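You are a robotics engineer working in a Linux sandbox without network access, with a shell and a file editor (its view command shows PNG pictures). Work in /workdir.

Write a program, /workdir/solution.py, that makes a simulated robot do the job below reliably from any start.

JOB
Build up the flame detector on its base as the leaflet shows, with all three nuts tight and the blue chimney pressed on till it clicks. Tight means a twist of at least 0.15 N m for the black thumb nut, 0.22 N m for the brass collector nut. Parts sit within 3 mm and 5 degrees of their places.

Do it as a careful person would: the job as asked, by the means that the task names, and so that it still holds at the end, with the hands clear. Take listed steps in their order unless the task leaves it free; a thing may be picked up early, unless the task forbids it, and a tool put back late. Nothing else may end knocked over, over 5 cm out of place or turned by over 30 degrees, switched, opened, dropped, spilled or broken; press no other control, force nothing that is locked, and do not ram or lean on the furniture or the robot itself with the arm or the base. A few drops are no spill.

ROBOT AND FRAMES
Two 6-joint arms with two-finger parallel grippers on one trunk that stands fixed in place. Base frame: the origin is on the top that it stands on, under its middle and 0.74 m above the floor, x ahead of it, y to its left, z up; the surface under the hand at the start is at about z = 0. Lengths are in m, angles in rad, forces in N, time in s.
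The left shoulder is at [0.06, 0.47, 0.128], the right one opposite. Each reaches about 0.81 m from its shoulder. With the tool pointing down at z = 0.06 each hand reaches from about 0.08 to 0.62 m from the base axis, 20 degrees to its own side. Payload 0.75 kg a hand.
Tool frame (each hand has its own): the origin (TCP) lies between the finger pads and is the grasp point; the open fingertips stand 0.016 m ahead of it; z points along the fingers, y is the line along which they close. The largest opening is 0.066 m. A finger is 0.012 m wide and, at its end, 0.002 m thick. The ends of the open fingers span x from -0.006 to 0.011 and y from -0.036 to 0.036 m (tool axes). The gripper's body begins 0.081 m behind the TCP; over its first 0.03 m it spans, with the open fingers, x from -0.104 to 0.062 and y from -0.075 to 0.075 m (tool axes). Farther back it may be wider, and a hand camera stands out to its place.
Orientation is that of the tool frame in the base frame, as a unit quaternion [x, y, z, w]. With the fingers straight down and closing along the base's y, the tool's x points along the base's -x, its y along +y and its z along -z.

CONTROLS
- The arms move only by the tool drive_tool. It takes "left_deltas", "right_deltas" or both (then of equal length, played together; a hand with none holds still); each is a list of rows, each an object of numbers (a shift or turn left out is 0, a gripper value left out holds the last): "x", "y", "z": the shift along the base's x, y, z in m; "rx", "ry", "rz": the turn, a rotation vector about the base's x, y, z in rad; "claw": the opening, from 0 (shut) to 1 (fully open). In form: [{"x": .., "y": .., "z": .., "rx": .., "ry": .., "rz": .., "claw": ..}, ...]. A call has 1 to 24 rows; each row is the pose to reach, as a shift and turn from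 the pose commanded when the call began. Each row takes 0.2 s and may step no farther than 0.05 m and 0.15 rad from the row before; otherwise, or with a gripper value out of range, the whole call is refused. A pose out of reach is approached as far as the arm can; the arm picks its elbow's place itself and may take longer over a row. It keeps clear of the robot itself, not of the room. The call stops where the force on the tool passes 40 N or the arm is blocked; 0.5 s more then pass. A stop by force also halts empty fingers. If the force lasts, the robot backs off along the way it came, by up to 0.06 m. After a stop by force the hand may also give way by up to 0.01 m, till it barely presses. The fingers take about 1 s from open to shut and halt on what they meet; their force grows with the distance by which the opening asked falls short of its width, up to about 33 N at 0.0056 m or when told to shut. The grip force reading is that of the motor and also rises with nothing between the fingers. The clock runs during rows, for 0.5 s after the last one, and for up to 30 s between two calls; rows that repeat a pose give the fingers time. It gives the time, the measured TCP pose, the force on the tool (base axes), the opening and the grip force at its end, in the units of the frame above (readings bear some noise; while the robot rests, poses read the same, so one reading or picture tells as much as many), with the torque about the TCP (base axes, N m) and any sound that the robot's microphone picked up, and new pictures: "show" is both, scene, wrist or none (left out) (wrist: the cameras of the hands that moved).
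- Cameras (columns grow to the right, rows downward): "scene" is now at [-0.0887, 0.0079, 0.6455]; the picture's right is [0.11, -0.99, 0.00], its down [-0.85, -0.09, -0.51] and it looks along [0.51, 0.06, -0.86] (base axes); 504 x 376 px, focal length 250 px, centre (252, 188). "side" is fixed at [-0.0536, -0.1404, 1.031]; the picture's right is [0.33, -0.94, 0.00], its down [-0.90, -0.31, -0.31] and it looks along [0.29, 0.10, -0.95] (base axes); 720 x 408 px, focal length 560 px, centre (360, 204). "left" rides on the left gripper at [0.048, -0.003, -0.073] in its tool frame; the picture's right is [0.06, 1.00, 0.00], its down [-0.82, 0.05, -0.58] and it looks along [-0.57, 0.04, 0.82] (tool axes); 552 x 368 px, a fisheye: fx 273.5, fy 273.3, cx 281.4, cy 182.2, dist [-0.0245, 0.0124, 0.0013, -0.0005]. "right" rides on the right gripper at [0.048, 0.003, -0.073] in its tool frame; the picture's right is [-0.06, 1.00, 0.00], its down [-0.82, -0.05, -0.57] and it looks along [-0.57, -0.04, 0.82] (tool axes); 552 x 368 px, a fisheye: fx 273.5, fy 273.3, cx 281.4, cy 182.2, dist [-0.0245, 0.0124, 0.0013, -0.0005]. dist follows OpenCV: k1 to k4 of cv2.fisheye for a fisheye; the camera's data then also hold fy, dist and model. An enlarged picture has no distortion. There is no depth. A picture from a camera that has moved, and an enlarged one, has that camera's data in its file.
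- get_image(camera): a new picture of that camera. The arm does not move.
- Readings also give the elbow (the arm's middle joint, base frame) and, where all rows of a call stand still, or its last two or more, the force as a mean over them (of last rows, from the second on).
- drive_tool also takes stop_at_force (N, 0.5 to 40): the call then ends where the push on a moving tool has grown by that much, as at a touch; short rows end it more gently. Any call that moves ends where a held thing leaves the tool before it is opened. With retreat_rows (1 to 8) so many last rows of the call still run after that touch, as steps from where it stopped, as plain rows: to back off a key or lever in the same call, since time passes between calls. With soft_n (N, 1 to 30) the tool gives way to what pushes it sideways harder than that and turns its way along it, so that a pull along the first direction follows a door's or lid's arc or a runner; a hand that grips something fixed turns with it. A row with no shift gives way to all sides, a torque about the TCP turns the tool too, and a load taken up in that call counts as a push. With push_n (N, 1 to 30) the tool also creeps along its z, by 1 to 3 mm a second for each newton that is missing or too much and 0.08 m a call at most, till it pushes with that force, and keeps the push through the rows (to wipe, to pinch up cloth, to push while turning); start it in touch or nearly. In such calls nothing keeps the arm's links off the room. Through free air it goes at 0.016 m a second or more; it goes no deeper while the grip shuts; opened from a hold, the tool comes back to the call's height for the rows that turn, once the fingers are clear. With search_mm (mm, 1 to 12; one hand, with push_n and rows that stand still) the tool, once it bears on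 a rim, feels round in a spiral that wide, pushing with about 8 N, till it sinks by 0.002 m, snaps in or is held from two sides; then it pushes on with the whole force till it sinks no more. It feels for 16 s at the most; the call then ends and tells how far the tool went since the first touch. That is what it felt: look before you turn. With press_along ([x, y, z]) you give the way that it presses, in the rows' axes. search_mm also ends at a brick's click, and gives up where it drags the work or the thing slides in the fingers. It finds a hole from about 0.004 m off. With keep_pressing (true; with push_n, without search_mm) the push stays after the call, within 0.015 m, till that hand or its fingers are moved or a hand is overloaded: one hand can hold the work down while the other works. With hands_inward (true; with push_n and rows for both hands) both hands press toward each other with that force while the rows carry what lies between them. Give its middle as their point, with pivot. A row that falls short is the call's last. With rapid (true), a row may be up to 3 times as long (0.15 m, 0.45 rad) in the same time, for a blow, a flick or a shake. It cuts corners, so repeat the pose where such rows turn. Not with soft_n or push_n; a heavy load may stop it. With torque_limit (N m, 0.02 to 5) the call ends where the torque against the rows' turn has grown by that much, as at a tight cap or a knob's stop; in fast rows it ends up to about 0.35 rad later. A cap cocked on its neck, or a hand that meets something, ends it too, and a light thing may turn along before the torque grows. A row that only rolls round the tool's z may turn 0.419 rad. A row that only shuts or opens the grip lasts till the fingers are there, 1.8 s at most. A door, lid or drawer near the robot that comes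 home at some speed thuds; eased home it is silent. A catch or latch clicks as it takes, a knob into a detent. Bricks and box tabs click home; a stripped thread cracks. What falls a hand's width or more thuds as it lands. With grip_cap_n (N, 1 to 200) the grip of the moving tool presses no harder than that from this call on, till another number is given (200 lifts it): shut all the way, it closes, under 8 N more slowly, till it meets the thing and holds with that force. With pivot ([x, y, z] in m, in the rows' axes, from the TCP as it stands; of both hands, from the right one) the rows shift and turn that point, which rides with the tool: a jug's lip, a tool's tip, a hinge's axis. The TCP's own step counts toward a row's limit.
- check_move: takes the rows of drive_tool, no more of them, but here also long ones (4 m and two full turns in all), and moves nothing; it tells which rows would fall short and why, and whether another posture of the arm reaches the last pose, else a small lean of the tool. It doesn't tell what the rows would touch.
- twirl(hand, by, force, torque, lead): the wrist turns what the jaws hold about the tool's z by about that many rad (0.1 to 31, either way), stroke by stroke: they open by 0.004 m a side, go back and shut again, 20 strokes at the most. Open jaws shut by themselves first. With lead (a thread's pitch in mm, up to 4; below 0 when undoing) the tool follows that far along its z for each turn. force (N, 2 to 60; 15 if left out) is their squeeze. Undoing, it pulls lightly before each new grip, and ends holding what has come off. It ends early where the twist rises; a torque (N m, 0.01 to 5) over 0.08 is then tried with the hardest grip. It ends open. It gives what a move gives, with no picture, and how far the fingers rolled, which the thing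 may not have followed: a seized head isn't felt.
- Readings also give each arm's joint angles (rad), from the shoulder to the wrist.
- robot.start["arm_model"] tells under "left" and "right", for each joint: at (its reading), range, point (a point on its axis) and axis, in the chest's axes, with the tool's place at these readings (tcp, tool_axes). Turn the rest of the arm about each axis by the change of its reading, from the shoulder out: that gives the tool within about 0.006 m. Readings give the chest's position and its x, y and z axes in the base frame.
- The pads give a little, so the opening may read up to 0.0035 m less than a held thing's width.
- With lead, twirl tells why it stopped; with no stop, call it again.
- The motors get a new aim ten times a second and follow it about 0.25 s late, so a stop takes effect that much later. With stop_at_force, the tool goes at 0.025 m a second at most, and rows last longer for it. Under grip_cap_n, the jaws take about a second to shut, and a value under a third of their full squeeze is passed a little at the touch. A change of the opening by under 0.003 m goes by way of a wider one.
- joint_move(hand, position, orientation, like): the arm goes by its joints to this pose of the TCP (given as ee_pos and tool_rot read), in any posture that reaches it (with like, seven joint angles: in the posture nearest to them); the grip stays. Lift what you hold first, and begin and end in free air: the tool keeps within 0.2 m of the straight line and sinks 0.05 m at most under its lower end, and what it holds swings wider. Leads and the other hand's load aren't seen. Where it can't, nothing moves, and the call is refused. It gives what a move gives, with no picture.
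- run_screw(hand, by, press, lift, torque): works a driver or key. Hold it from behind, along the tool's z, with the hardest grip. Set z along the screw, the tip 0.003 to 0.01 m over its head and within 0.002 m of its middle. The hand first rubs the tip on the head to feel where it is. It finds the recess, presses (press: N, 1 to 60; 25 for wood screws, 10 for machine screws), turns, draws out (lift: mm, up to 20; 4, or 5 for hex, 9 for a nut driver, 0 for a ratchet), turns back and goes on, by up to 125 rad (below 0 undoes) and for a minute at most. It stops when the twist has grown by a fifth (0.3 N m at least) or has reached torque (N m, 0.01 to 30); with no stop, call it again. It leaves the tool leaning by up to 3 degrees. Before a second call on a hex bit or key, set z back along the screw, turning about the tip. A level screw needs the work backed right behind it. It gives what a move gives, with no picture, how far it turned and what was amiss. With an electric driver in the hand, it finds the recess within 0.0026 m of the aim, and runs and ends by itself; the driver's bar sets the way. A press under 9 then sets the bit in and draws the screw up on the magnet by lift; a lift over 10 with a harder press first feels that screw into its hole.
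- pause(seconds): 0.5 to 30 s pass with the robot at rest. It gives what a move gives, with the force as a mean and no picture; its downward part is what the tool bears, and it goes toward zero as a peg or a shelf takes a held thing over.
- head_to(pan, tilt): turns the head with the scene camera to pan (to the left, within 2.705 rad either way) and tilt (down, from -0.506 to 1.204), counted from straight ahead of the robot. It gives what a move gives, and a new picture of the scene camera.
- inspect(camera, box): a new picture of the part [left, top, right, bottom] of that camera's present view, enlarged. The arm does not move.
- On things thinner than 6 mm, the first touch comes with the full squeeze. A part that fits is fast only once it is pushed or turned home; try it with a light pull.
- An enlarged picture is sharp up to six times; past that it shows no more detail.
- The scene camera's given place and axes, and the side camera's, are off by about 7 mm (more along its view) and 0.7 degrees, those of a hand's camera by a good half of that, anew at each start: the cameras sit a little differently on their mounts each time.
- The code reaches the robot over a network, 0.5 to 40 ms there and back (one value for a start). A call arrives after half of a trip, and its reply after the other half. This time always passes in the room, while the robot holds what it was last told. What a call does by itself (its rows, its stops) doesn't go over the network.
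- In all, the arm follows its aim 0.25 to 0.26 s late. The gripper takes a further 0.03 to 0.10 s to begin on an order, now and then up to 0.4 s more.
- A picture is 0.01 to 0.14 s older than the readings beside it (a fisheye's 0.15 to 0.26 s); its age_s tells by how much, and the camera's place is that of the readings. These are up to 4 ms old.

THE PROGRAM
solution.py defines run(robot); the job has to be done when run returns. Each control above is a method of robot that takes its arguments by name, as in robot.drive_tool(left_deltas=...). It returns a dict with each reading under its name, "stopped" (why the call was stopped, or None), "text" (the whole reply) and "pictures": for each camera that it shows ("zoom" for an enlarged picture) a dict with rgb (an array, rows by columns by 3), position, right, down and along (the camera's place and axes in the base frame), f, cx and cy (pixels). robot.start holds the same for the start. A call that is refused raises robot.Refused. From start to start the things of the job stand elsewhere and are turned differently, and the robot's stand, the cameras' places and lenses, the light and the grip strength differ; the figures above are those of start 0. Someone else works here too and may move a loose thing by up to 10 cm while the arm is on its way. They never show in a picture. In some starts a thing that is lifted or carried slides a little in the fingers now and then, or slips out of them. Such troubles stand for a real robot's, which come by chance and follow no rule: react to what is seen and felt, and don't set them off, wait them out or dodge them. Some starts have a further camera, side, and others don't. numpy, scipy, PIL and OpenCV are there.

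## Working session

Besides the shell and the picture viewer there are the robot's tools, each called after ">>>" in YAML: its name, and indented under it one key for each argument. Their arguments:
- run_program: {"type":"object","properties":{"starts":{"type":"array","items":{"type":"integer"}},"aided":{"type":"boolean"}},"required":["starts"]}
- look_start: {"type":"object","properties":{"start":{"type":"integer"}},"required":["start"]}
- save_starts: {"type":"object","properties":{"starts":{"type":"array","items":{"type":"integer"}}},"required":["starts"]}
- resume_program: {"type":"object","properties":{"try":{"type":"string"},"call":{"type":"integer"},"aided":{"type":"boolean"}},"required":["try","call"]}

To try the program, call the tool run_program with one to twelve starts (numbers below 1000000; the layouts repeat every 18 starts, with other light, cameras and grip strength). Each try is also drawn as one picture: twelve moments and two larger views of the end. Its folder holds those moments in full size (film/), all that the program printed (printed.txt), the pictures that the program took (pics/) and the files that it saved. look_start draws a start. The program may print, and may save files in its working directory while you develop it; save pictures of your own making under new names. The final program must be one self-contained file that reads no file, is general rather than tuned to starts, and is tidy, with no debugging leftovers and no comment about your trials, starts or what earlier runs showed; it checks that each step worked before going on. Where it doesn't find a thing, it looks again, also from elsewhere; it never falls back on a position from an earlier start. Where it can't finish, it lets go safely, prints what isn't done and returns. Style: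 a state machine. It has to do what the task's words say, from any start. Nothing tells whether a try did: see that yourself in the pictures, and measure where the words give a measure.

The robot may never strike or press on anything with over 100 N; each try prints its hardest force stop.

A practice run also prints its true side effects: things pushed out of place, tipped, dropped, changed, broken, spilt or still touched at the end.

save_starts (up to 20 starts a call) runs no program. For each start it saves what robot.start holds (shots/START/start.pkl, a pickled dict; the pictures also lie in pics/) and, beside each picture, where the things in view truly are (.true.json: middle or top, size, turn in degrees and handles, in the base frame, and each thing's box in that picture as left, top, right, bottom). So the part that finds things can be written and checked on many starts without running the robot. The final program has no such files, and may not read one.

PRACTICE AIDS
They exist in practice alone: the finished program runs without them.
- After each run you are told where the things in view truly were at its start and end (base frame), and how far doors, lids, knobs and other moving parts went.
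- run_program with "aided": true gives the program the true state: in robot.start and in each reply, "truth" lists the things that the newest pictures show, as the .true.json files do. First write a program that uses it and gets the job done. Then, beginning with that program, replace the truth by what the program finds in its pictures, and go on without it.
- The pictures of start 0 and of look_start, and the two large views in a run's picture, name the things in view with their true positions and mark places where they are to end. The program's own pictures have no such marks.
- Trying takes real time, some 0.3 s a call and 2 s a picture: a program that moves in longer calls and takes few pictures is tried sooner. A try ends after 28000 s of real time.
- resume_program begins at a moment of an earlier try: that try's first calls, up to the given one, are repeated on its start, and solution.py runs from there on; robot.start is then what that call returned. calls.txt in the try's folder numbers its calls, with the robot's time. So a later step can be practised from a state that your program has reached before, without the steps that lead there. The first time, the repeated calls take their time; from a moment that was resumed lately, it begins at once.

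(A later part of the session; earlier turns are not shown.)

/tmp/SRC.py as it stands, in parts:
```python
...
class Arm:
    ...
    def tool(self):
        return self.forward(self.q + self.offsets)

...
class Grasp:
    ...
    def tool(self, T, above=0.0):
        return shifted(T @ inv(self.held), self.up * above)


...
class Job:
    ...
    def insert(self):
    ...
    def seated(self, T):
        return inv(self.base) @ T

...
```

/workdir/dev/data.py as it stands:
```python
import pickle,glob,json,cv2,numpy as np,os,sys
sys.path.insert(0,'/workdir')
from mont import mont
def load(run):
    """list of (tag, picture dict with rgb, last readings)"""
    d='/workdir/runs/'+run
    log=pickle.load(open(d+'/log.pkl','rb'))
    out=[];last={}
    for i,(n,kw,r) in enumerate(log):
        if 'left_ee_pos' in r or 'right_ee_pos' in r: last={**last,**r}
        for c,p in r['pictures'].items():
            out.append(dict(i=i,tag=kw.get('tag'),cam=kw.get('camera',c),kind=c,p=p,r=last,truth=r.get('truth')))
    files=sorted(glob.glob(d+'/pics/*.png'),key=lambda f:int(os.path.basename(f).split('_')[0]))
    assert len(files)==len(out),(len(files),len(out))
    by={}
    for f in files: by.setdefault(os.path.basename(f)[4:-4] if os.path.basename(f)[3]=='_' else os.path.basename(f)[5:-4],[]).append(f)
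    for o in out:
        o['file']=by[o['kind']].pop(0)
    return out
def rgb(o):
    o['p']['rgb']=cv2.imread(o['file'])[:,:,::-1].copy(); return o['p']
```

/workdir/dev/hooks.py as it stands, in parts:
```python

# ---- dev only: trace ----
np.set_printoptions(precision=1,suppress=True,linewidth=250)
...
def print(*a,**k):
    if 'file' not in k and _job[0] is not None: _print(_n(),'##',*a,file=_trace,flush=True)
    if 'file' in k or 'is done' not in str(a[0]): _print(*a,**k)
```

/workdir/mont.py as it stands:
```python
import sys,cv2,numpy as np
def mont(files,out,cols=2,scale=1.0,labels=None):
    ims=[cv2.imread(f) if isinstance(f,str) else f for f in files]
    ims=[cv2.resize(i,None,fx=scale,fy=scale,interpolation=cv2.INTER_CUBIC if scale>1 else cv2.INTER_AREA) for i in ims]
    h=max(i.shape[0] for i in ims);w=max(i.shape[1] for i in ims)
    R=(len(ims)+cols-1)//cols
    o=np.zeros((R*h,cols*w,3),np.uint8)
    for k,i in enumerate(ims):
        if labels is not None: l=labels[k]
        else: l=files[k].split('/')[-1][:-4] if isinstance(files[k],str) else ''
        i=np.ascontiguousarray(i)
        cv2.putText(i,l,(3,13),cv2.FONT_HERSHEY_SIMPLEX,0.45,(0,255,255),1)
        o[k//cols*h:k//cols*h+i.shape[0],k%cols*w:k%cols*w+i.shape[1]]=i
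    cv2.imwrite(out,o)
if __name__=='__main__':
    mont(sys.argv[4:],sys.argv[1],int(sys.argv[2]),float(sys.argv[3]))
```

```bash
cd /workdir; sed -n 290,520p src/g_job.py
```

```text
    def parking(self, arm):
        return pose([0.25, np.sign(arm.shoulder[1]) * 0.45, 0.22], DOWN)

    def park(self):
        for arm in self.arms:
            self.withdraw(arm, self.parking(arm))

    def employ(self, arm, point, watched):
        """Makes this the working arm. The other watches the assembly from its own side, or keeps out of the way."""
        if arm is not self.arm:
            self.arm, self.other, self.link = arm, self.arm, inv(self.link)
        towards = self.other.outward(self.world.base[:3, 3])
        post = pose([*(self.world.base[:3, 3] - 0.28 * level(towards))[:2], 0.16],
                    about_z(towards) @ about_y(-0.4) @ DOWN)
        if watched:
            self.withdraw(self.other, post)
        elif length((self.other.tool[:3, 3] - point)[:2]) < 0.27 or length((self.other.tool - self.world.base)[:2, 3]) < 0.25:
            self.withdraw(self.other, post if length((post[:3, 3] - point)[:2]) > 0.27 else self.parking(self.other))

    def holding(self):
        return self.arm.squeeze > 4 and abs(self.arm.opening + MM - self.thing.kind.width) < 3.5 * MM

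    def let_go(self, T):
        """Opens the fingers and lifts them clear of the part at this pose."""
        arm, kind = self.arm, self.thing.kind
        self.held = None
        arm.grip(kind.width + 8 * MM)
        grasp = Grasp(arm, Thing(kind, T), inv(arm.tool) @ T, arm.opening)
        arm.rise(grasp.rise + 12 * MM, grasp.up)
        arm.approach(shifted(arm.tool, -2 * MM * Z), opening=FULL_OPENING)

    def straddle(self):
        """Brings open fingers down round the part that has been set on the assembly, from straight above."""
        step, kind = self.step, self.step.kind
        _, (arm, T, span) = self.planner.turning(step)
        rise = self.thing.points[:, 2].max() - apply(self.world.base @ T, FINGERTIP * Z)[2] + 4 * MM
        self.employ(arm, self.world.base[:3, 3], watched=True)
        self.go(arm, shifted(self.world.base @ T, (rise + 4 * MM) * Z), kind.width + 9 * MM)
        found = self.observe_placed()
        if found.support < SEEN:
            raise Setback(f"the {kind.name} is no longer on the assembly")
        self.thing.T = found.T
        goal = self.base @ shifted(T, (apply(self.seated(found.T), kind.waist) - step.seat[:3, 3]) * [1, 1, 0])
        arm.settle(shifted(goal, rise * Z), 0.6 * MM, 6)
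        arm.push(-Z * (arm.tool - goal)[2, 3], 7)
        if (arm.tool - goal)[2, 3] > 5 * MM:
            raise Setback(f"the fingers do not get down round the {kind.name}")
        return goal, span

    def roll(self, axis, turn, opening, shift, force=200):
        """Sets the fingers, then rolls the hand about its axis."""
        count = int(abs(turn) / 0.4) + 1
        steps = [np.zeros(6)] + [np.r_[np.zeros(3), axis * turn * k / count] for k in range(1, count + 1)]
        if self.arm.drive(steps + [np.r_[shift, axis * turn]], opening, grip_cap_n=force)["stopped"]:
            raise Setback("the hand was stopped while it turned")

    def tighten(self, axis, span):
        """Turns on by small steps with the hardest grip until the twist is well over what is asked.
        Gives the angle rolled."""
        arm, rolled, aim = self.arm, 0.0, 1.4 * self.step.twist + 0.04
        arm.grip(0)
        while rolled < span:
            twist = arm.torque @ -axis
            if twist > aim:
                self.fast = True
                break
            turn = min(np.clip((aim - twist) / 2.5, 0.02, 0.1), span - rolled + 1e-6)
            arm.drive([np.r_[0, 0, 0, axis * turn]] * 2)
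            rolled += turn
        return rolled

    # ----- Seeing

    def solve_offsets(self, sightings, from_scene):
        def base_at(values):
            return pose(from_scene[:3, 3] + [*values[12:14], 0], about_z(values[14]) @ from_scene[:3, :3])

        def errors(values):
            offsets = dict(zip(self.arms, values[:12].reshape(2, 6)))
            misses = [gap(arm.forward(q + offsets[arm]), base_at(values) @ tool) / np.repeat([2 * MM, 0.6 * DEG], 3)
                      for arm, q, tool in sightings]
            return np.concatenate([*misses, values / np.repeat([3 * DEG, 6 * MM, DEG], [12, 2, 1])])
        values = least_squares(errors, np.zeros(15), loss="soft_l1", f_scale=2).x
        self.arms[0].offsets, self.arms[1].offsets = values[:12].reshape(2, 6)
        self.world.base = base_at(values)

    def examine(self, rough):
        """The working hand's camera finds the loose part in work near where it is thought to be."""
        arm, thing, kind = self.arm, self.thing, self.thing.kind
        reach = 14 * MM if rough else 6 * MM
        view = arm.look(thing.middle + grid(*[[-0.5, 0.5]] * 3) * kind.radius if rough and not kind.keyed else thing.points,
                        reach)
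        screens = [arm.hand(), (self.world.assembly(), self.world.base)]
        guesses = kind.spins(thing.T) + (kind.ways_to_lie(thing.middle, 12) if rough else [])
        belief = Belief([6 * MM, 6 * MM, 4 * MM], 10 * DEG, point=kind.middle) if rough else \
            Belief(2 * MM, [2 * DEG, 2 * DEG, 4 * DEG], point=kind.middle)

        def rested(T):
            return self.world.rested(kind, T, view.eye) if rough and not thing.caught else T
        found = locate(view, kind.body, guesses, reach, belief, screens, 1 if rough else 2, 10 if rough else 4, rested)
        if found.support < SEEN:
            return False
        thing.T = found.T @ kind.end_over_end if kind.two_ended and found.T[2, 2] < -0.3 else found.T
        return True

    def find_held(self, view, T):
        """The held part in the working hand's view; it may have slid or swung between the pads."""
        arm, kind = self.arm, self.thing.kind
        belief = self.held_belief()
        found = locate(view, kind.body, [T], 4 * MM, belief, [arm.hand()])
        if found.support < 0.45:
            waist = pose(apply(T, kind.waist), arm.tool[:3, :3])
            swung = [waist @ pose(R=about_y(a)) @ inv(waist) @ T for a in np.arange(-30, 31, 10) * DEG]
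            guesses = [U for T in swung for U in nearer_and_farther(view, T, (0.96, 1, 1.04))]
            farther = locate(view, kind.body, guesses, 8 * MM, belief, [arm.hand()], 1, 8)
            found = farther if farther.support > found.support + 0.08 else found
        return found

    def held_belief(self):
        return Belief(np.array([2, 0.6, 2]) * MM, np.array([1.5, 3, 2]) * DEG, self.arm.tool[:3, :3], self.thing.kind.waist)

    def take_views(self, focus):
        """Both hands' pictures of the assembly and of the focus points, as (wide, close), in the working arm's frame."""
        whole = np.vstack([apply(self.world.base, BASE_CORNERS), focus])
        views = []
        for arm, link, margin in ((self.arm, np.eye(4), 5 * MM), (self.other, self.link, 9 * MM)):
            wide = arm.look(apply(inv(link), whole), 8 * MM)
            close = wide if self.step.kind.keyed else arm.look(apply(inv(link), focus), margin)
            wide.T = close.T = link @ wide.T
            views.append((wide, close))
        return views

    def find_assembly(self, wide, close, screens):
        body = self.world.assembly()
        found = locate(wide, body, [self.world.base], 8 * MM, Belief(4 * MM, 1.5 * DEG), screens, 1)
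        if found.support < 0.4:
            guesses = [self.world.base @ pose(R=about_z(a)) for a in np.arange(-12, 13, 4) * DEG]
            found = best([found, locate(wide, body, guesses, 0.025, Belief(5 * MM, 3 * DEG), screens, 1)])
        if close is not wide:
            belief = Belief(np.array([0.4, 0.4, 0.2]) * MM, 0.05 * DEG, point=self.step.seat[:3, 3])
            found.T = fit([close], body, found.T, belief, screens, (6, 4, 3, 2)).T
        return found

    def join(self, views, own, watched):
        """Moves the watching camera so that both cameras see a body at one place. Gives the usable close views."""
        if watched.support < SEEN:
            return [views[0][1]]
        change = own.T @ inv(watched.T)
        self.link = change @ self.link
        wide, close = views[1]
        wide.T = close.T = change @ wide.T
        return [views[0][1], close]

    def note_base(self, found):
        if found.support < SEEN:
            raise Setback("the hand's camera does not find the assembly")
        self.base, self.world.base = found.T, levelled(found.T, BASE_FEET)

    def triangulate(self, views, found, belief, screens):
        """Refits a part, found in the first view, in all views at once."""
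        body, ray = self.step.kind.body, unit(found.T[:3, 3] - views[0].eye)
        fits = [fit(views, body, shifted(found.T, ray * along), belief, screens, (6, 4, 3, 2, 2), found.T)
                for along in np.array([0, -1.5, 1.5, -3, 3]) * MM]
        return best(fits)

    def observe_held(self):
        """Both cameras see the held part over the assembly."""
        arm, step, kind = self.arm, self.step, self.step.kind
        if not self.holding():
            raise Setback("the part slipped out of the fingers")
        T = arm.tool @ self.held
        views = self.take_views(np.vstack([apply(T, kind.points), self.target(step.entry - 4 * MM)[:3, 3]]))
        hand = arm.hand()
        if kind.keyed:
            found = self.find_held(views[0][1], T)
            close = self.join(views, found, locate(views[1][1], kind.body, [found.T], 8 * MM, Belief(3 * MM, DEG), [hand]))
            screens = [hand, (kind.body, found.T)]
            base = self.find_assembly(close[-1], close[-1], screens)
            base.T = fit(close, self.world.assembly(), base.T, Belief(MM, 0.3 * DEG), screens, (4, 3, 2)).T
            self.note_base(base)
        else:
            own, watched = [self.find_assembly(*pair, [hand, (kind.body, T)]) for pair in views]
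            self.note_base(own)
            close = self.join(views, own, watched)
            screens = [hand, (self.world.assembly(), self.base)]
            found = self.find_held(close[0], T)
            found = self.triangulate(close, found if found.support > SEEN else Fit(T), self.held_belief(), screens)
        if found.support > 0.2:
            self.held = inv(arm.tool) @ found.T

    def observe_placed(self):
        """Both cameras look for the step's part at its seat or above it."""
        step, kind = self.step, self.step.kind
        seat, top = [self.world.base @ step.raised(z) for z in (step.seat[2, 3], min(step.entry, step.let_go + 6 * MM))]
        views = self.take_views(np.vstack([apply(seat, kind.points), apply(top, kind.points)]))
        hand = self.arm.hand()
        own, watched = [self.find_assembly(*pair, [hand, (kind.body, seat), (kind.body, top)]) for pair in views]
        self.note_base(own)
        close = self.join(views, own, watched)
        screens = [hand, (self.world.assembly(), self.base)]
        belief = Belief(np.array([1.5, 1.5, 2]) * MM, np.array([3, 3, 5]) * DEG, point=kind.middle)
        heights = np.arange(step.seat[2, 3], step.entry + 2 * MM, 3 * MM)
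        guesses = [T for z in heights for T in kind.spins(self.target(z))]
        scored = sorted(guesses, key=lambda T: -sum(
            score for view in close for score, _ in slide(view, kind.body, T, 1.5 * MM, screens)))
        return best(fit(close, kind.body, T, belief, screens, (12, 8, 6, 4, 3, 2, 2)) for T in scored[:4])

    def target(self, z):
        """The pose of the step's part at this height over its mate."""
        step = self.step
        aside = self.world.fitted[step.mate].T[:3, 3] * [1, 1, 0] if step.mate is not None else 0
        return self.base @ shifted(step.raised(z), aside)

    def seated(self, T):
        return inv(self.base) @ T

    def aside(self, T):
        """How far the farthest end of a part, posed on the base, is from the line down to its seat."""
        ends = apply(T, [(0, -0.048, 0), (0, 0.048, 0)]) - [(0, -0.048, 0), (0, 0.048, 0)] if self.step.kind.keyed else T[None, :3, 3]
        return np.linalg.norm((ends - self.step.seat[:3, 3])[:, :2], axis=1).max()


def run(robot):
    Job(robot).run()
```

```bash
cd /workdir; cat dev/again.py dev/aided.py dev/resume.py dev/t_scene.py dev/scenes.py; cp solution.py dev/sol010.py; ls runs | tr '\n' ' '; tail -3 runs/010_start3/printed.txt
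```

```text
from armerr import *
from m_base2 import make,P
P['st']=56
body=make(P)
for s in (0,1,3,5,9,11):
    L=load(f'006_start{s}'); log=pickle.load(open(f'/workdir/runs/006_start{s}/log.pkl','rb')); start=log[0][2]
    c=[t for t in start['truth'] if t['name']=='detector base'][0]['centre']; T0=pose([c[0],c[1],0]); Tp=None
    print('start',s)
    first=None
    for o in L:
        if o['tag'] not in('again','down','wait'): continue
        v=view_of(o); h=o['cam']; Tr=tool(o['r'],h)
        if Tp is None:
            G=[nudged(T,np.r_[0,0,0,0,0,a]) for T in nearer_and_farther(v,T0) for a in(-0.05,0,0.05)]
            f=locate(v,body,G,0.03,spread(0.02,0.1))
        else: f=fit([v],body,Tp,spread(0.02,0.1),reaches=(16,10,6,4,3,2,2))
        Tp=f.T; Tt=T0@inv(f.T)@Tr
        kw=log[o['i']-1][1]; rows=kw.get(h+'_deltas'); d=np.array([rows[-1][k] for k in 'xyz']) if rows else np.zeros(3)
        if first is None: first=(Tr,Tt); cmd=np.zeros(3)
        else: cmd=cmd+d
        a=gap(first[0],Tr); b=gap(first[1],Tt)
        print(f" {o['tag']:6s}{f.support:.2f} cmd",np.round(cmd*1e3,1),'read-cmd',np.round((a[:3]-cmd)*1e3,1),'true-cmd',np.round((b[:3]-cmd)*1e3,1),'true-read',np.round((b-a)[:3]*1e3,1),'rot',np.round(b[3:]/DEG,1))


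# ---- dev only: survey from the truth ----
_KINDS={k.name:k for k in (JET,GASKET,HOUSING,THUMB_NUT,INSULATOR,TUBE,BRASS_NUT,CHIMNEY)}
class Scene:
    def __init__(s,robot,world): s.robot,s.world=robot,world
    def correct(s,T): pass
    def look_elsewhere(s): pass
    def doubt(s,thing): pass
    def tiles(s):
        p=s.robot.get_image(camera='scene')['pictures']['scene']; v=View(p,camera_pose(p))
        px=v.project(grid([-0.01,0.47],[-0.48,0.48],[0,0.06])); lo,hi=np.clip(px.min(0),0,v.size),np.clip(px.max(0),0,v.size)
        n=np.ceil((hi-lo-20)/(np.array([126,94])-20)).astype(int)
        for y in np.linspace(lo[1],hi[1]-94,n[1]):
            for x in np.linspace(lo[0],hi[0]-126,n[0]): s.robot.inspect(camera='scene',box=[int(x),int(y),int(x)+126,int(y)+94])
    def survey(s):
        truth=s.robot.get_image(camera='scene')['truth']; w=s.world; s.tiles()
        w.loose=[];w.boards=[];tall=[]
        for t in truth:
            if t['name']=='detector base' and w.base is None: w.base=pose([*t['centre'][:2],0.004],about_z((t['yaw']+90)*DEG))
        for t in truth:
            c=np.array(t['centre']); R=about_z((t.get('yaw',0)+90)*DEG)
            if t['name'] in _KINDS:
                k=_KINDS[t['name']]
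                if w.base is not None and any(f.kind is k and length(apply(w.base,f.middle)-c)<0.006 for f in w.fitted): continue
                w.loose.append(Thing(k,pose(c-R@k.middle,R)))
            elif 'board' in t['name']: w.boards.append((HOUSING_BOARD if 'housing' in t['name'] else COLLECTOR_BOARD,pose([*c[:2],0],R)))
            elif t['name'] in('detector leaflet','white laundry tub'):
                a,b=t['size'][1]/2,t['size'][0]/2
                tall.append((grid(np.arange(-a,a,0.01),np.arange(-b,b,0.01),[0])@R.T+c)[:,:2])
        P=np.vstack(tall); ys=np.arange(-0.6,0.6,0.005); w.backdrop=Backdrop(ys,[P[abs(P[:,1]-y)<0.012,0].min(initial=1) for y in ys])

import pickle
class _Resumed:
    """robot whose start is the original one (for arm model and lens)"""
    def __init__(s,robot,folder):
        s._r=robot; st=pickle.load(open(f'/workdir/runs/{folder}/log.pkl','rb'))[0][2]
        for c,p in st['pictures'].items(): p['rgb']=np.zeros((368,552,3) if c in('left','right') else (376,504,3),np.uint8)
        s.start=st
    def __getattr__(s,n): return getattr(s._r,n)
exec(open('/workdir/dev/lib.py').read())
S=pickle.load(open('/tmp/scenes.pkl','rb')); ims=[]
_c=candidates; cand={}
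def candidates(view,world,kind,un,bh,*a):
    r=_c(view,world,kind,un,bh,*a); cand[kind]=[round(float(f.support),2) for f in r]; cand['un']=un&~bh; return r
for run,P,truth,k in [S[int(a)] for a in sys.argv[1:]]:
    r=Fake(0); arms=[Arm(r,s) for s in('left','right')]; w=World(arms); sc=Scene(None,w); sc.pictures=P; t0=time.process_time()
    w.fitted=[Thing(s.kind,s.seat) for s in STEPS[:k]]
    tb=[t for t in truth if t['name']=='detector base'][0]; TB=pose([*tb['centre'][:2],0.004],about_z((tb['yaw']+90)*DEG))
    v=overhead(P,camera_pose(P[0])); B=sc.find_base(v); print(run,'base err',gap(TB,B)[:2]/MM,round(gap(TB,B)[5]/DEG,1),end=' ')
    w.base=TB; sc.base=B
    v=sc.study(); print('cpu %.1f'%(time.process_time()-t0))
    for kind in PLAIN_FIRST:
        s=''
        for t in w.loose:
            if t.kind is kind:
                tt=min([x for x in truth if x['name']==kind.name]or[dict(centre=0*Z,tilt=0)],key=lambda x:length(x['centre']-t.middle)); s+=' %s %.0f/%d'%(((t.middle-tt['centre'])/MM).round().astype(int),angle(t.T[:3,2],Z)/DEG,tt['tilt'])
        print('   %-8s'%kind.name.split()[-1][:8],s,cand[kind])
    im=v.rgb[:,:,::-1].copy(); im[cand['un']]=(255,0,255)
    for b,T in w.robot+w.fixtures()+[(t.kind.body,t.T) for t in w.loose]:
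        for p in outline(v,b,T,step=3)[1]: cv2.circle(im,(int(p[0]),int(p[1])),1,(0,255,0),-1)
    for x,y in zip(w.backdrop.xs,w.backdrop.ys): p=v.project(np.array([x,y,0])); cv2.circle(im,(int(p[0]),int(p[1])),2,(0,0,255),-1)
    ims.append(cv2.resize(im,None,fx=0.65,fy=0.65,interpolation=cv2.INTER_AREA))
if len(ims)%2: ims.append(ims[0]*0)
cv2.imwrite('/tmp/m.png',np.vstack([np.hstack(ims[i:i+2]) for i in range(0,len(ims),2)]))
exec(open('/workdir/dev/lib.py').read())
import os
sys.path.insert(0,'/workdir/dev')
from data import load,rgb
def surveys(run):
    """list of (tiles, truth, readings) for each batch of scene tiles"""
    D=load(run); out=[]; cur=None; start=D[0]['truth']
    for o in D:
        if o['kind']=='zoom' and o['cam']=='scene':
            if cur is None or o['i']!=last+1: cur=dict(tiles=[],truth=o['truth'],r=o['r'],i=o['i'],run=run); out.append(cur)
            cur['tiles'].append(o); last=o['i']
    for s in out:
        base=start or truth_of(int(run.split('start')[1])%18)
        s['truth']=list(s['truth'] or base); names={t['name'] for t in s['truth']}
        s['truth']+=[t for t in base if t['name'] not in names and t['name'] not in KINDS]
    return out
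002_start0 003_start0 004_start0 004_start1 005_start0 005_start4 005_start6 005_start7 005_start8 006_start0 006_start1 006_start11 006_start3 006_start5 006_start9 007_start14 007_start9 008_start14 009_start0 009_start1 009_start21 009_start3 010_start11 010_start3 Step 1: the base is not to be seen.
Not done: flame jet, red gasket, detector housing, black thumb nut, black thumb nut, white insulator, collector tube, white insulator, brass collector nut, blue chimney
calls 173 wall 160 cpu 2
```

```bash
cd /workdir; grep -v "roll M" runs/010_start3/trace.txt | cut -c1-230 | head -150
```

```text
0 == SURVEY 0 left t 0.0
13 ## Step 1: the base is not to be seen.
13 == RECOVER 0 left t 10.4
15 == SURVEY 0 left t 13.2
26 ## Step 1: the base is not to be seen.
26 == RECOVER 0 left t 16.3
28 == SURVEY 0 left t 19.1
39 ## Step 1: the base is not to be seen.
39 == RECOVER 0 left t 22.2
41 == SURVEY 0 left t 25.0
52 ## Step 1: the base is not to be seen.
52 == RECOVER 0 left t 28.1
54 == SURVEY 0 left t 30.8
65 ## Step 1: the base is not to be seen.
65 == RECOVER 0 left t 34.0
67 == SURVEY 0 left t 36.7
78 ## Step 1: the base is not to be seen.
78 == RECOVER 0 left t 39.9
80 == SURVEY 0 left t 42.6
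91 ## Step 1: the base is not to be seen.
91 == RECOVER 0 left t 45.7
93 == SURVEY 0 left t 48.5
104 ## Step 1: the base is not to be seen.
104 == RECOVER 0 left t 51.6
106 == SURVEY 0 left t 54.3
117 ## Step 1: the base is not to be seen.
117 == RECOVER 0 left t 57.5
119 == SURVEY 0 left t 60.2
130 ## Step 1: the base is not to be seen.
130 == RECOVER 0 left t 63.3
132 == SURVEY 0 left t 66.0
143 ## Step 1: the base is not to be seen.
143 == RECOVER 0 left t 69.2
145 == SURVEY 0 left t 71.9
156 ## Step 1: the base is not to be seen.
156 == RECOVER 0 left t 75.0
158 == SURVEY 0 left t 77.8
169 ## Step 1: the base is not to be seen.
169 == GIVE_UP 0 left t 80.9
169 ## Not done: flame jet, red gasket, detector housing, black thumb nut, black thumb nut, white insulator, collector tube, white insulator, brass collector nut, blue chimney
172 ## calls 173 wall 160 cpu 2
```

```bash
cd /workdir; grep -v "roll M" runs/010_start11/trace.txt | cut -c1-200 | head -130
```

```text
0 == SURVEY 0 left t 0.0
14 == CALIBRATE 0 left t 11.4
24 offsets [ 0.5  0.1 -0.2  0.2  1.6 -0.8] [-0.  0. -0. -0.  0. -0.] base [254.4  60.9] -0.0
35 offsets [ 0.4  0.1 -0.3  0.2  1.6 -0.8] [ 0.5  0.2 -0.6 -0.9  0.3 -1.9] base [254.2  60.5] -0.1
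35 == CHOOSE 0 right t 60.2
35 plan 0.9 right lean 12 tool [0.02, 0.21, -0.98] open 25 cpu 0.5
37 exam flame jet 0.54 mid [371.2 -33.4  16.6] tilt 1 moved [ 1.2  2.6 -3.4] err [ 1.2  2.6 -3.4] tilt 0
37 == PICK 0 right t 65.1
37 plan 0.9 right lean 12 tool [0.18, 0.06, -0.98] open 25 cpu 0.4
39 exam flame jet 0.57 mid [370.2 -35.1  20.8] tilt 0 moved [-1.  -1.7  4.2] err [0.2 0.9 0.8] tilt 0
40   settle calls 1 miss [0.1 0.  1.8] [ 0.3 -0.3  0. ]
41   push [  0.1  -0.2 -21.3] went [ -1.2  -1.1 -21.5] F [-0.2  0.1  2.9] w 25.6 [] TRUE [115.  -96.   -4.4] yaw 54 tilt 0 base [255.  60.] -90
43 == CARRY 0 right t 80.4
44 in hand 0.58 held [-0.8 -0.3 12.2] axis [-12.2   0.2] change [-0.9 -0.4  0.9] [0.2 0.7 0. ] w 8.9
44 == INSERT 0 right t 80.4
49 obs [0.77, 0.61, (0.73, 0.59)] p [ 3.7  2.9 74.8] tilt 2.9 change [ 0.6  0.1 -2. ] [ 0.1 -0.7 -0.2] TRUE [ 4.   2.  74.6] yaw 105 tilt 3 base [255.  60.] -90
57   settle calls 8 miss [ 0.1 -0.1  0.1] [-0.   0.  -0.1]
57   settle calls 0 miss [ 0.1 -0.1  0.1] [-0.   0.  -0.1]
58   push [ -0.1  -0.2 -22.9] went [ -0.1   0.5 -23.1] F [ 0.5 -0.1  6.2] w 8.9 [] TRUE [ 0.   0.  27.6] yaw 105 tilt 1 base [255.  60.] -90
62 obs [0.73, 0.59, (0.46, 0.57)] p [-0.1  0.  28.1] tilt 0.6 change [ 0.1  0.  -0.1] [-0.1 -0.1 -0.2] TRUE [ 0.   0.  27.6] yaw 105 tilt 1 base [255.  60.] -90
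65 == CHECK 0 right t 116.0
69 placed [0.75, 0.58] 0.48 p [ 0.1  0.6 27.8] tilt 1.0 TRUE [ 0.   0.  27.6] yaw 105 tilt 0 base [255.  60.] -90
69 ## Step 1 is done: the flame jet is in its place.
69 == CHOOSE 1 right t 116.0
69 plan 1.2 left lean 0 tool [0.0, 0.0, -1.0] open 61 cpu 0.1
72 exam red gasket 0.92 mid [233.6 354.2  19.5] tilt 0 moved [-3.4  1.2  0.5] err [-3.4  1.2  0.5] tilt 0
72 == PICK 1 left t 126.7
72 plan 1.2 left lean 0 tool [-0.0, 0.0, -1.0] open 61 cpu 0.1
74 exam red gasket 0.88 mid [233.5 354.   19.4] tilt 0 moved [-0.1 -0.2 -0.1] err [-3.5  1.   0.4] tilt 0
75   settle calls 1 miss [-0.  -0.3  0.6] [ 0.4 -0.4 -0.1]
76   push [-0.   0.  -5.4] went [ 0.6 -0.4 -4.7] F [ 0.  -0.2  2.2] w 61.2 [] TRUE [-18. 293.  14.] yaw -93 tilt 0 base [255.  60.] -90
78 STOPPED drive_tool stopped in row 4 (left hand): the held thing left the tool; the commanded pose is now the measured one
78 ## Step 2: the part slipped out of the fingers.
78 == RECOVER 1 left t 140.0
80 == SURVEY 1 left t 142.7
93 == CHOOSE 1 left t 154.0
93 plan 1.2 left lean 0 tool [0.0, 0.0, -1.0] open 61 cpu 0.1
95 exam red gasket 0.93 mid [228.6 357.4  19.1] tilt 0 moved [-3.4  0.4  0.1] err [-3.4  0.4  0.1] tilt 0
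95 == PICK 1 left t 158.2
95 plan 1.8 left lean 0 tool [-0.01, 0.0, -1.0] open 61 cpu 0.2
97 exam red gasket 0.88 mid [228.7 357.5  19.1] tilt 0 moved [ 0.1  0.  -0. ] err [-3.3  0.5  0.1] tilt 0
100   settle calls 3 miss [-0.6  2.3  0.2] [-0.1 -0.2 -0.2]
101   push [-0.   0.  -5.8] went [ 0.   0.3 -5.7] F [ 0.2 -0.6  2.7] w 61.1 [] TRUE [-23. 297.  14.] yaw -93 tilt 0 base [255.  60.] -90
103 == CARRY 1 left t 174.8
104 in hand 0.82 held [ 2.6  0.1 13.4] axis [ 0.2 -0.2] change [-1.3  0.1 -1.6] [-0.2 -0.1  0.2] w 44.8
104 == INSERT 1 left t 174.8
109 obs [0.61] p [ 2.  -2.  82.4] tilt 0.9 change [ 0.2 -0.   0. ] [ 0.2 -0.1 -0. ] TRUE [ 2. -2. 82.] yaw -90 tilt 1 base [255.  60.] -90
115   settle calls 6 miss [-0.2 -0.3  1. ] [ 0.   0.2 -0.1]
117 obs [0.51] p [-0.8 -2.3 57.7] tilt 1.9 change [-0.2  0.  -0.1] [ 0.   0.2 -0. ] TRUE [ 0.  0. 57.] yaw -90 tilt 0 base [255.  60.] -90
123   settle calls 6 miss [ 0.2 -0.5 -0.9] [-0.1  0.2  0.4]
124   push [ -0.3  -0.3 -16.9] went [-0.1 -0.  -3.6] F [ 1.9 -4.1  3.8] w 44.8 ['stopped in row 7 (left hand): the force on the tool changed by as much as was asked; the c'] TRUE [ 1.  3. 56.] yaw -91
125   push [ -0.2  -0.2 -13.3] went [-0.   0.4  0. ] F [-0.6 -0.1  2.2] w 44.8 ['stopped in row 9 (left hand): the force on the tool changed by as much as was asked; the c'] TRUE [ 1.  4. 56.] yaw -91
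127 obs [0.5] p [-0.9 -1.3 57.3] tilt 0.3 change [-0.1 -0.  -0.1] [ 0.1  0.8 -0.1] TRUE [ 1.  4. 56.] yaw -91 tilt 1 base [255.  60.] -90
130 obs [0.58] p [-3.6  1.7 74.3] tilt 3.1 change [-0.3  0.  -0. ] [0.  0.1 0. ] TRUE [-1.  7. 75.] yaw -91 tilt 3 base [255.  61.] -90
136   settle calls 6 miss [ 0.   0.7 -0.5] [-0.1  0.1  0. ]
138 obs [0.52] p [ 0.  -1.1 61.2] tilt 0.3 change [-0.1 -0.   0. ] [-0.1  0.2 -0.1] TRUE [ 2.  4. 60.] yaw -90 tilt 1 base [255.  61.] -90
144   settle calls 6 miss [-0.6  0.3 -0.1] [-0.2  0.   0.2]
145   push [ -0.2  -0.2 -16.1] went [ 0.5 -0.8 -1.9] F [ 2.3 -3.5  3.3] w 44.8 ['stopped in row 7 (left hand): the force on the tool changed by as much as was asked; the c'] TRUE [ 3.  2. 56.] yaw -90
146   push [ -0.2  -0.2 -14.2] went [-0.1  0.8  0.1] F [-0.6  1.1  0.5] w 44.8 ['stopped in row 7 (left hand): the force on the tool changed by as much as was asked; the c'] TRUE [ 3.  2. 56.] yaw -90
148 obs [0.51] p [ 0.8 -2.4 57.6] tilt 0.5 change [-0.6  0.1 -0. ] [-0.2  0.6 -0.2] TRUE [ 3.  2. 56.] yaw -90 tilt 1 base [255.  63.] -90
151 obs [0.61] p [-3.8 -7.3 76.5] tilt 1.9 change [ 0.  -0.1 -0.1] [ 0. -0.  0.] TRUE [ 0.  4. 74.] yaw -91 tilt 2 base [255.  63.] -90
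156 STOPPED drive_tool stopped in row 11 (left hand): the held thing left the tool; the commanded pose is now the measured one
156 ## Step 2: the part slipped out of the fingers.
156 == RECOVER 1 left t 280.7
158 == CHECK 1 left t 283.3
160 placed [0.46, 0.62] 0.36 p [-0.8 -0.5 39.5] tilt 6.6 TRUE [-4. 23. 62.] yaw -103 tilt 90 base [255.  63.] -90
160 == PICK 1 left t 283.3
160 plan 1.9 left lean 0 tool [0.12, 0.0, -0.99] open 61 cpu 0.2
162 exam red gasket 0.62 mid [252.4  69.   52.3] tilt 2 moved [-0.4  3.4  2.8] err [  1.4 -17.  -14.7] tilt 90
163   settle calls 1 miss [-0.3 -0.8 -1.1] [-0.3  0.   0. ]
164   push [ 0.8  0.  -7. ] went [ 0.9  0.2 -6.3] F [ 0.4 -0.3  2.1] w 61.5 [] TRUE [-4. 23. 62.] yaw -103 tilt 90 base [255.  63.] -90
165 ## Step 2: the fingers missed the red gasket.
165 == RECOVER 1 left t 297.0
167 == CHECK 1 left t 299.4
169 placed [0.52, 0.55] 0.41 p [-2.   0.7 40.8] tilt 6.6 TRUE [-1. 27. 62.] yaw -105 tilt 87 base [255.  62.] -90
169 == PICK 1 left t 299.4
169 plan 3.3 left lean 0 tool [0.12, 0.0, -0.99] open 61 cpu 0.4
171 exam red gasket 0.59 mid [252.6  65.3  51.4] tilt 7 moved [0.5 3.1 3.4] err [ -1.4 -23.7 -15.6] tilt 87
172   settle calls 1 miss [ 0.1 -0.6 -0.6] [ 0.3 -0.   0.1]
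173   push [ 0.8 -0.  -6.7] went [ 2.  -0.4 -7. ] F [ 0.9 -1.6  1.4] w 60.5 [] TRUE [-1. 27. 62.] yaw -105 tilt 87 base [255.  62.] -90
174 ## Step 2: the fingers missed the red gasket.
174 == RECOVER 1 left t 314.1
176 == CHECK 1 left t 316.8
178 placed [0.61, 0.55] 0.31 p [-1.7  1.5 43.1] tilt 1.0 TRUE [-7. 28. 62.] yaw -92 tilt 90 base [255.  62.] -90
178 == PICK 1 left t 316.8
178 plan 2.4 left lean 0 tool [-0.01, -0.0, -1.0] open 61 cpu 0.7
180 exam red gasket 0.66 mid [254.4  68.9  53. ] tilt 0 moved [1.9 4.3 1. ] err [  6.4 -21.1 -14. ] tilt 90
181   settle calls 1 miss [-0.5  0.3 -1.1] [-0.1 -0.2  0.2]
182   push [ -0.1   0.  -10.1] went [ -0.3   0.8 -12.3] F [ 0.6 -0.2  2.8] w 61.2 [] TRUE [-7. 28. 62.] yaw -92 tilt 90 base [255.  62.] -90
183 ## Step 2: the fingers missed the red gasket.
183 == RECOVER 1 left t 332.7
185 == CHECK 1 left t 335.4
187 placed [0.61, 0.54] 0.34 p [-1.1 -1.2 40. ] tilt 6.6 TRUE [-8. 28. 62.] yaw -96 tilt 94 base [255.  62.] -90
187 == PICK 1 left t 335.4
187 plan 3.7 left lean 0 tool [0.11, 0.03, -0.99] open 61 cpu 0.5
189 exam red gasket 0.60 mid [252.7  64.3  51.8] tilt 6 moved [-1.6  3.1  3.9] err [ 66.7 -31.7  43.8] tilt 162
190   settle calls 1 miss [-0.2  0.7 -0.2] [-0.1  0.   0.1]
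191   push [  1.2   0.  -10.6] went [ 0.7  1.3 -8.7] F [ 0.7 -1.1  2.2] w 61.2 [] TRUE [-69.  34.   3.] yaw -93 tilt 162 base [255.  62.] -90
192 ## Step 2: the fingers missed the red gasket.
192 == RECOVER 1 left t 346.9
194 == CHECK 1 left t 349.5
196 placed [0.64, 0.56] 0.36 p [ 1.3 -1.6 39.5] tilt 0.8 TRUE [-69.  34.   3.] yaw -93 tilt 162 base [255.  62.] -90
196 ## Step 2 is done: the red gasket is in its place.
196 == CHOOSE 2 left t 349.5
196 plan 0.3 left lean 12 tool [-0.1, 0.18, -0.98] open 45 cpu 0.1
198 exam detector housing 0.73 mid [121.9 328.6  26.7] tilt 1 moved [-1.1 -0.4  0.7] err [-1.1 -0.4  0.7] tilt 0
198 == PICK 2 left t 355.4
198 plan 0.3 left lean 12 tool [-0.13, 0.15, -0.98] open 45 cpu 0.2
200 exam detector housing 0.65 mid [121.7 328.7  26.6] tilt 0 moved [-0.2  0.2 -0.2] err [-1.3 -0.3  0.6] tilt 0
201   settle calls 1 miss [-0.3 -0.9  0.9] [-0.1 -0.3  0. ]
202   push [  0.1   0.1 -21.8] went [  1.6  -0.5 -23.1] F [ 0.5 -0.1  2.7] w 44.9 [] TRUE [-132.  267.   -4.] yaw -92 tilt 0 base [255.  62.] -90
204 == CARRY 2 left t 371.3
205 in hand 0.54 held [3.1 0.7 6.8] axis [15.5  1.2] change [-2.7 -0.2 -0.7] [ 1.1 -3.6  0.4] w 28.5
205 == INSERT 2 left t 371.3
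209 obs [0.49] p [ 11.4 -12.8  80.8] tilt 23.6 change [-12.6   0.1  -4.3] [ -0.7 -22.3  -0.8] TRUE [ 3. -6. 76.] yaw -93 tilt 23 base [255.  62.] -90
218   settle calls 9 miss [  7.4  -2.3 -34.6] [ 2.8  3.3 -0.5]
220 obs [0.5] p [-7.1  2.5 93.5] tilt 4.3 change [-0.4  0.4 -0.6] [ 0.1 -0.7 -0.8] TRUE [-10.   4.  91.] yaw -90 tilt 4 base [255.  62.] -90
229   settle calls 9 miss [ 11.   -8.7 -60.8] [ 3.9  4.4 -0.3]
230   push [  0.2  -0.5 -79.9] went [ -1.    0.1 -51.3] F [-1.8  3.9 -3. ] w 28.5 ['stopped in row 19 (left hand): the force on the tool changed by as much as was asked; the '] TRUE [-15.  10.  66.] y
231   push [  0.1  -0.2 -28.5] went [-0.2  0.2  0. ] F [-1.2  2.5 -1.2] w 28.5 ['stopped in row 5 (left hand): the force on the tool changed by as much as was asked; the c'] TRUE [-15.  10.  66.] yaw 
233 obs [0.48] p [-12.6   6.9  68.7] tilt 6.2 change [ 0.3 -0.3  0.4] [-0.2  0.6  0.7] TRUE [-15.  10.  66.] yaw -90 tilt 6 base [255.  62.] -90
236 obs [0.5] p [-12.8   7.3  82.4] tilt 5.9 change [ 0. -0.  0.] [-0.  0.  0.] TRUE [-15.  12.  80.] yaw -90 tilt 6 base [255.  62.] -90
245   settle calls 9 miss [ 15.5  -7.6 -48.4] [ 2.6  1.9 -0.2]
247 obs [0.51] p [-15.8   7.3 107.8] tilt 3.3 change [0. 0. 0.] [-0.   0.   0.1] TRUE [-17.  11. 105.] yaw -90 tilt 3 base [255.  62.] -90
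256   settle calls 9 miss [ 18.  -12.6 -72.6] [ 4.1  2.9 -0.8]
257   push [ -0.6  -0.2 -91.5] went [ -4.5   3.3 -63.7] F [-1.6  4.4 -2.4] w 28.5 ['stopped in row 20 (left hand): the force on the tool changed by as much as was asked; the '] TRUE [-24.  20.  65.] y
258   push [ -0.2  -0.1 -27.7] went [ 0.1 -0.3 -0.3] F [ 3.5 -4.8  4.3] w 28.5 ['stopped in row 2 (left hand): the force on the tool changed by as much as was asked; the c'] TRUE [-24.  20.  64.] yaw 
260 obs [0.49] p [-21.6  14.2  67.5] tilt 7.1 change [-1.   0.  -0.9] [-0.2 -1.9  0.1] TRUE [-24.  20.  64.] yaw -89 tilt 7 base [255.  62.] -90
263 obs [0.5] p [-21.8  15.6  79.4] tilt 6.7 change [-0.  0.  0.] [ 0. -0. -0.] TRUE [-24.  21.  78.] yaw -90 tilt 7 base [255.  62.] -90
272   settle calls 9 miss [ 19.3 -11.1 -49.2] [ 3.2  1.8 -0.6]
```

```bash
mkdir -p /tmp/rp && cd /tmp/rp && cat > /workdir/dev/replay.py <<'EOF'
"""replay.py solution_file run : replays a run against its own solution and dumps the state before each observation"""
import sys,pickle,os
sys.path.insert(0,'/workdir/dev')
from data import load
import cv2
solfile,runname=sys.argv[1:3]
src=open(solfile).read().split('# ---- dev only: trace ----')[0]
exec(compile(src,'old','exec'))
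LOG=pickle.load(open(f'/workdir/runs/{runname}/log.pkl','rb')); FILES={(o['i'],o['kind']):o['file'] for o in load(runname)}
class R:
    class Refused(Exception): pass
    def __init__(s): s.i=0; s.start=s.reply(0)
    def reply(s,i):
        r=dict(LOG[i][2]); r['pictures']={c:dict(p,rgb=cv2.imread(FILES[i,c])[:,:,::-1].copy()) for c,p in r['pictures'].items()}; return r
    def __getattr__(s,name):
        def call(**kw):
            s.i+=1
            if s.i>=len(LOG): raise SystemExit
            assert LOG[s.i][0]==name,(s.i,name,LOG[s.i][0])
            if 'refused' in LOG[s.i][2]: raise s.Refused(LOG[s.i][2]['refused'])
            return s.reply(s.i)
        return call
r=R(); out=[]
def snap(j,what):
    return dict(what=what,i=r.i,arms=[{k:getattr(a,k) for k in('q','offsets','mount','opening','squeeze')} for a in j.arms],side=j.arm.side,link=j.link,base=j.base,wbase=j.world.base,
        fitted=[(t.kind.name,t.T) for t in j.world.fitted],held=j.held,thing=j.thing.T)
for name in('observe_held','observe_placed'):
    def g(j,f=getattr(Job,name),name=name):
        s=snap(j,name); res=f(j); s['end']=r.i; s['old']=j.seated(res.T if res else j.arm.tool@j.held); out.append(s); return res
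    setattr(Job,name,g)
try: run(r)
finally:
    pickle.dump(out,open(f'/workdir/runs/{runname}/states.pkl','wb')); print('dumped',len(out),'at',r.i)
EOF
time python3 /workdir/dev/replay.py /workdir/dev/sol010.py 010_start11 2>&1 | tail -8
```

```text
Step 5 is done: the black thumb nut is in its place.
Step 6 is done: the white insulator is in its place.
Step 7 is done: the collector tube is in its place.
Step 8 is done: the white insulator is in its place.
Step 9: the brass collector nut has come off its thread.
Step 9 is done: the brass collector nut is in its place.
Not done: blue chimney
dumped 147 at 1969
real	4m30.120s
user	4m29.420s
sys	0m5.627s
```

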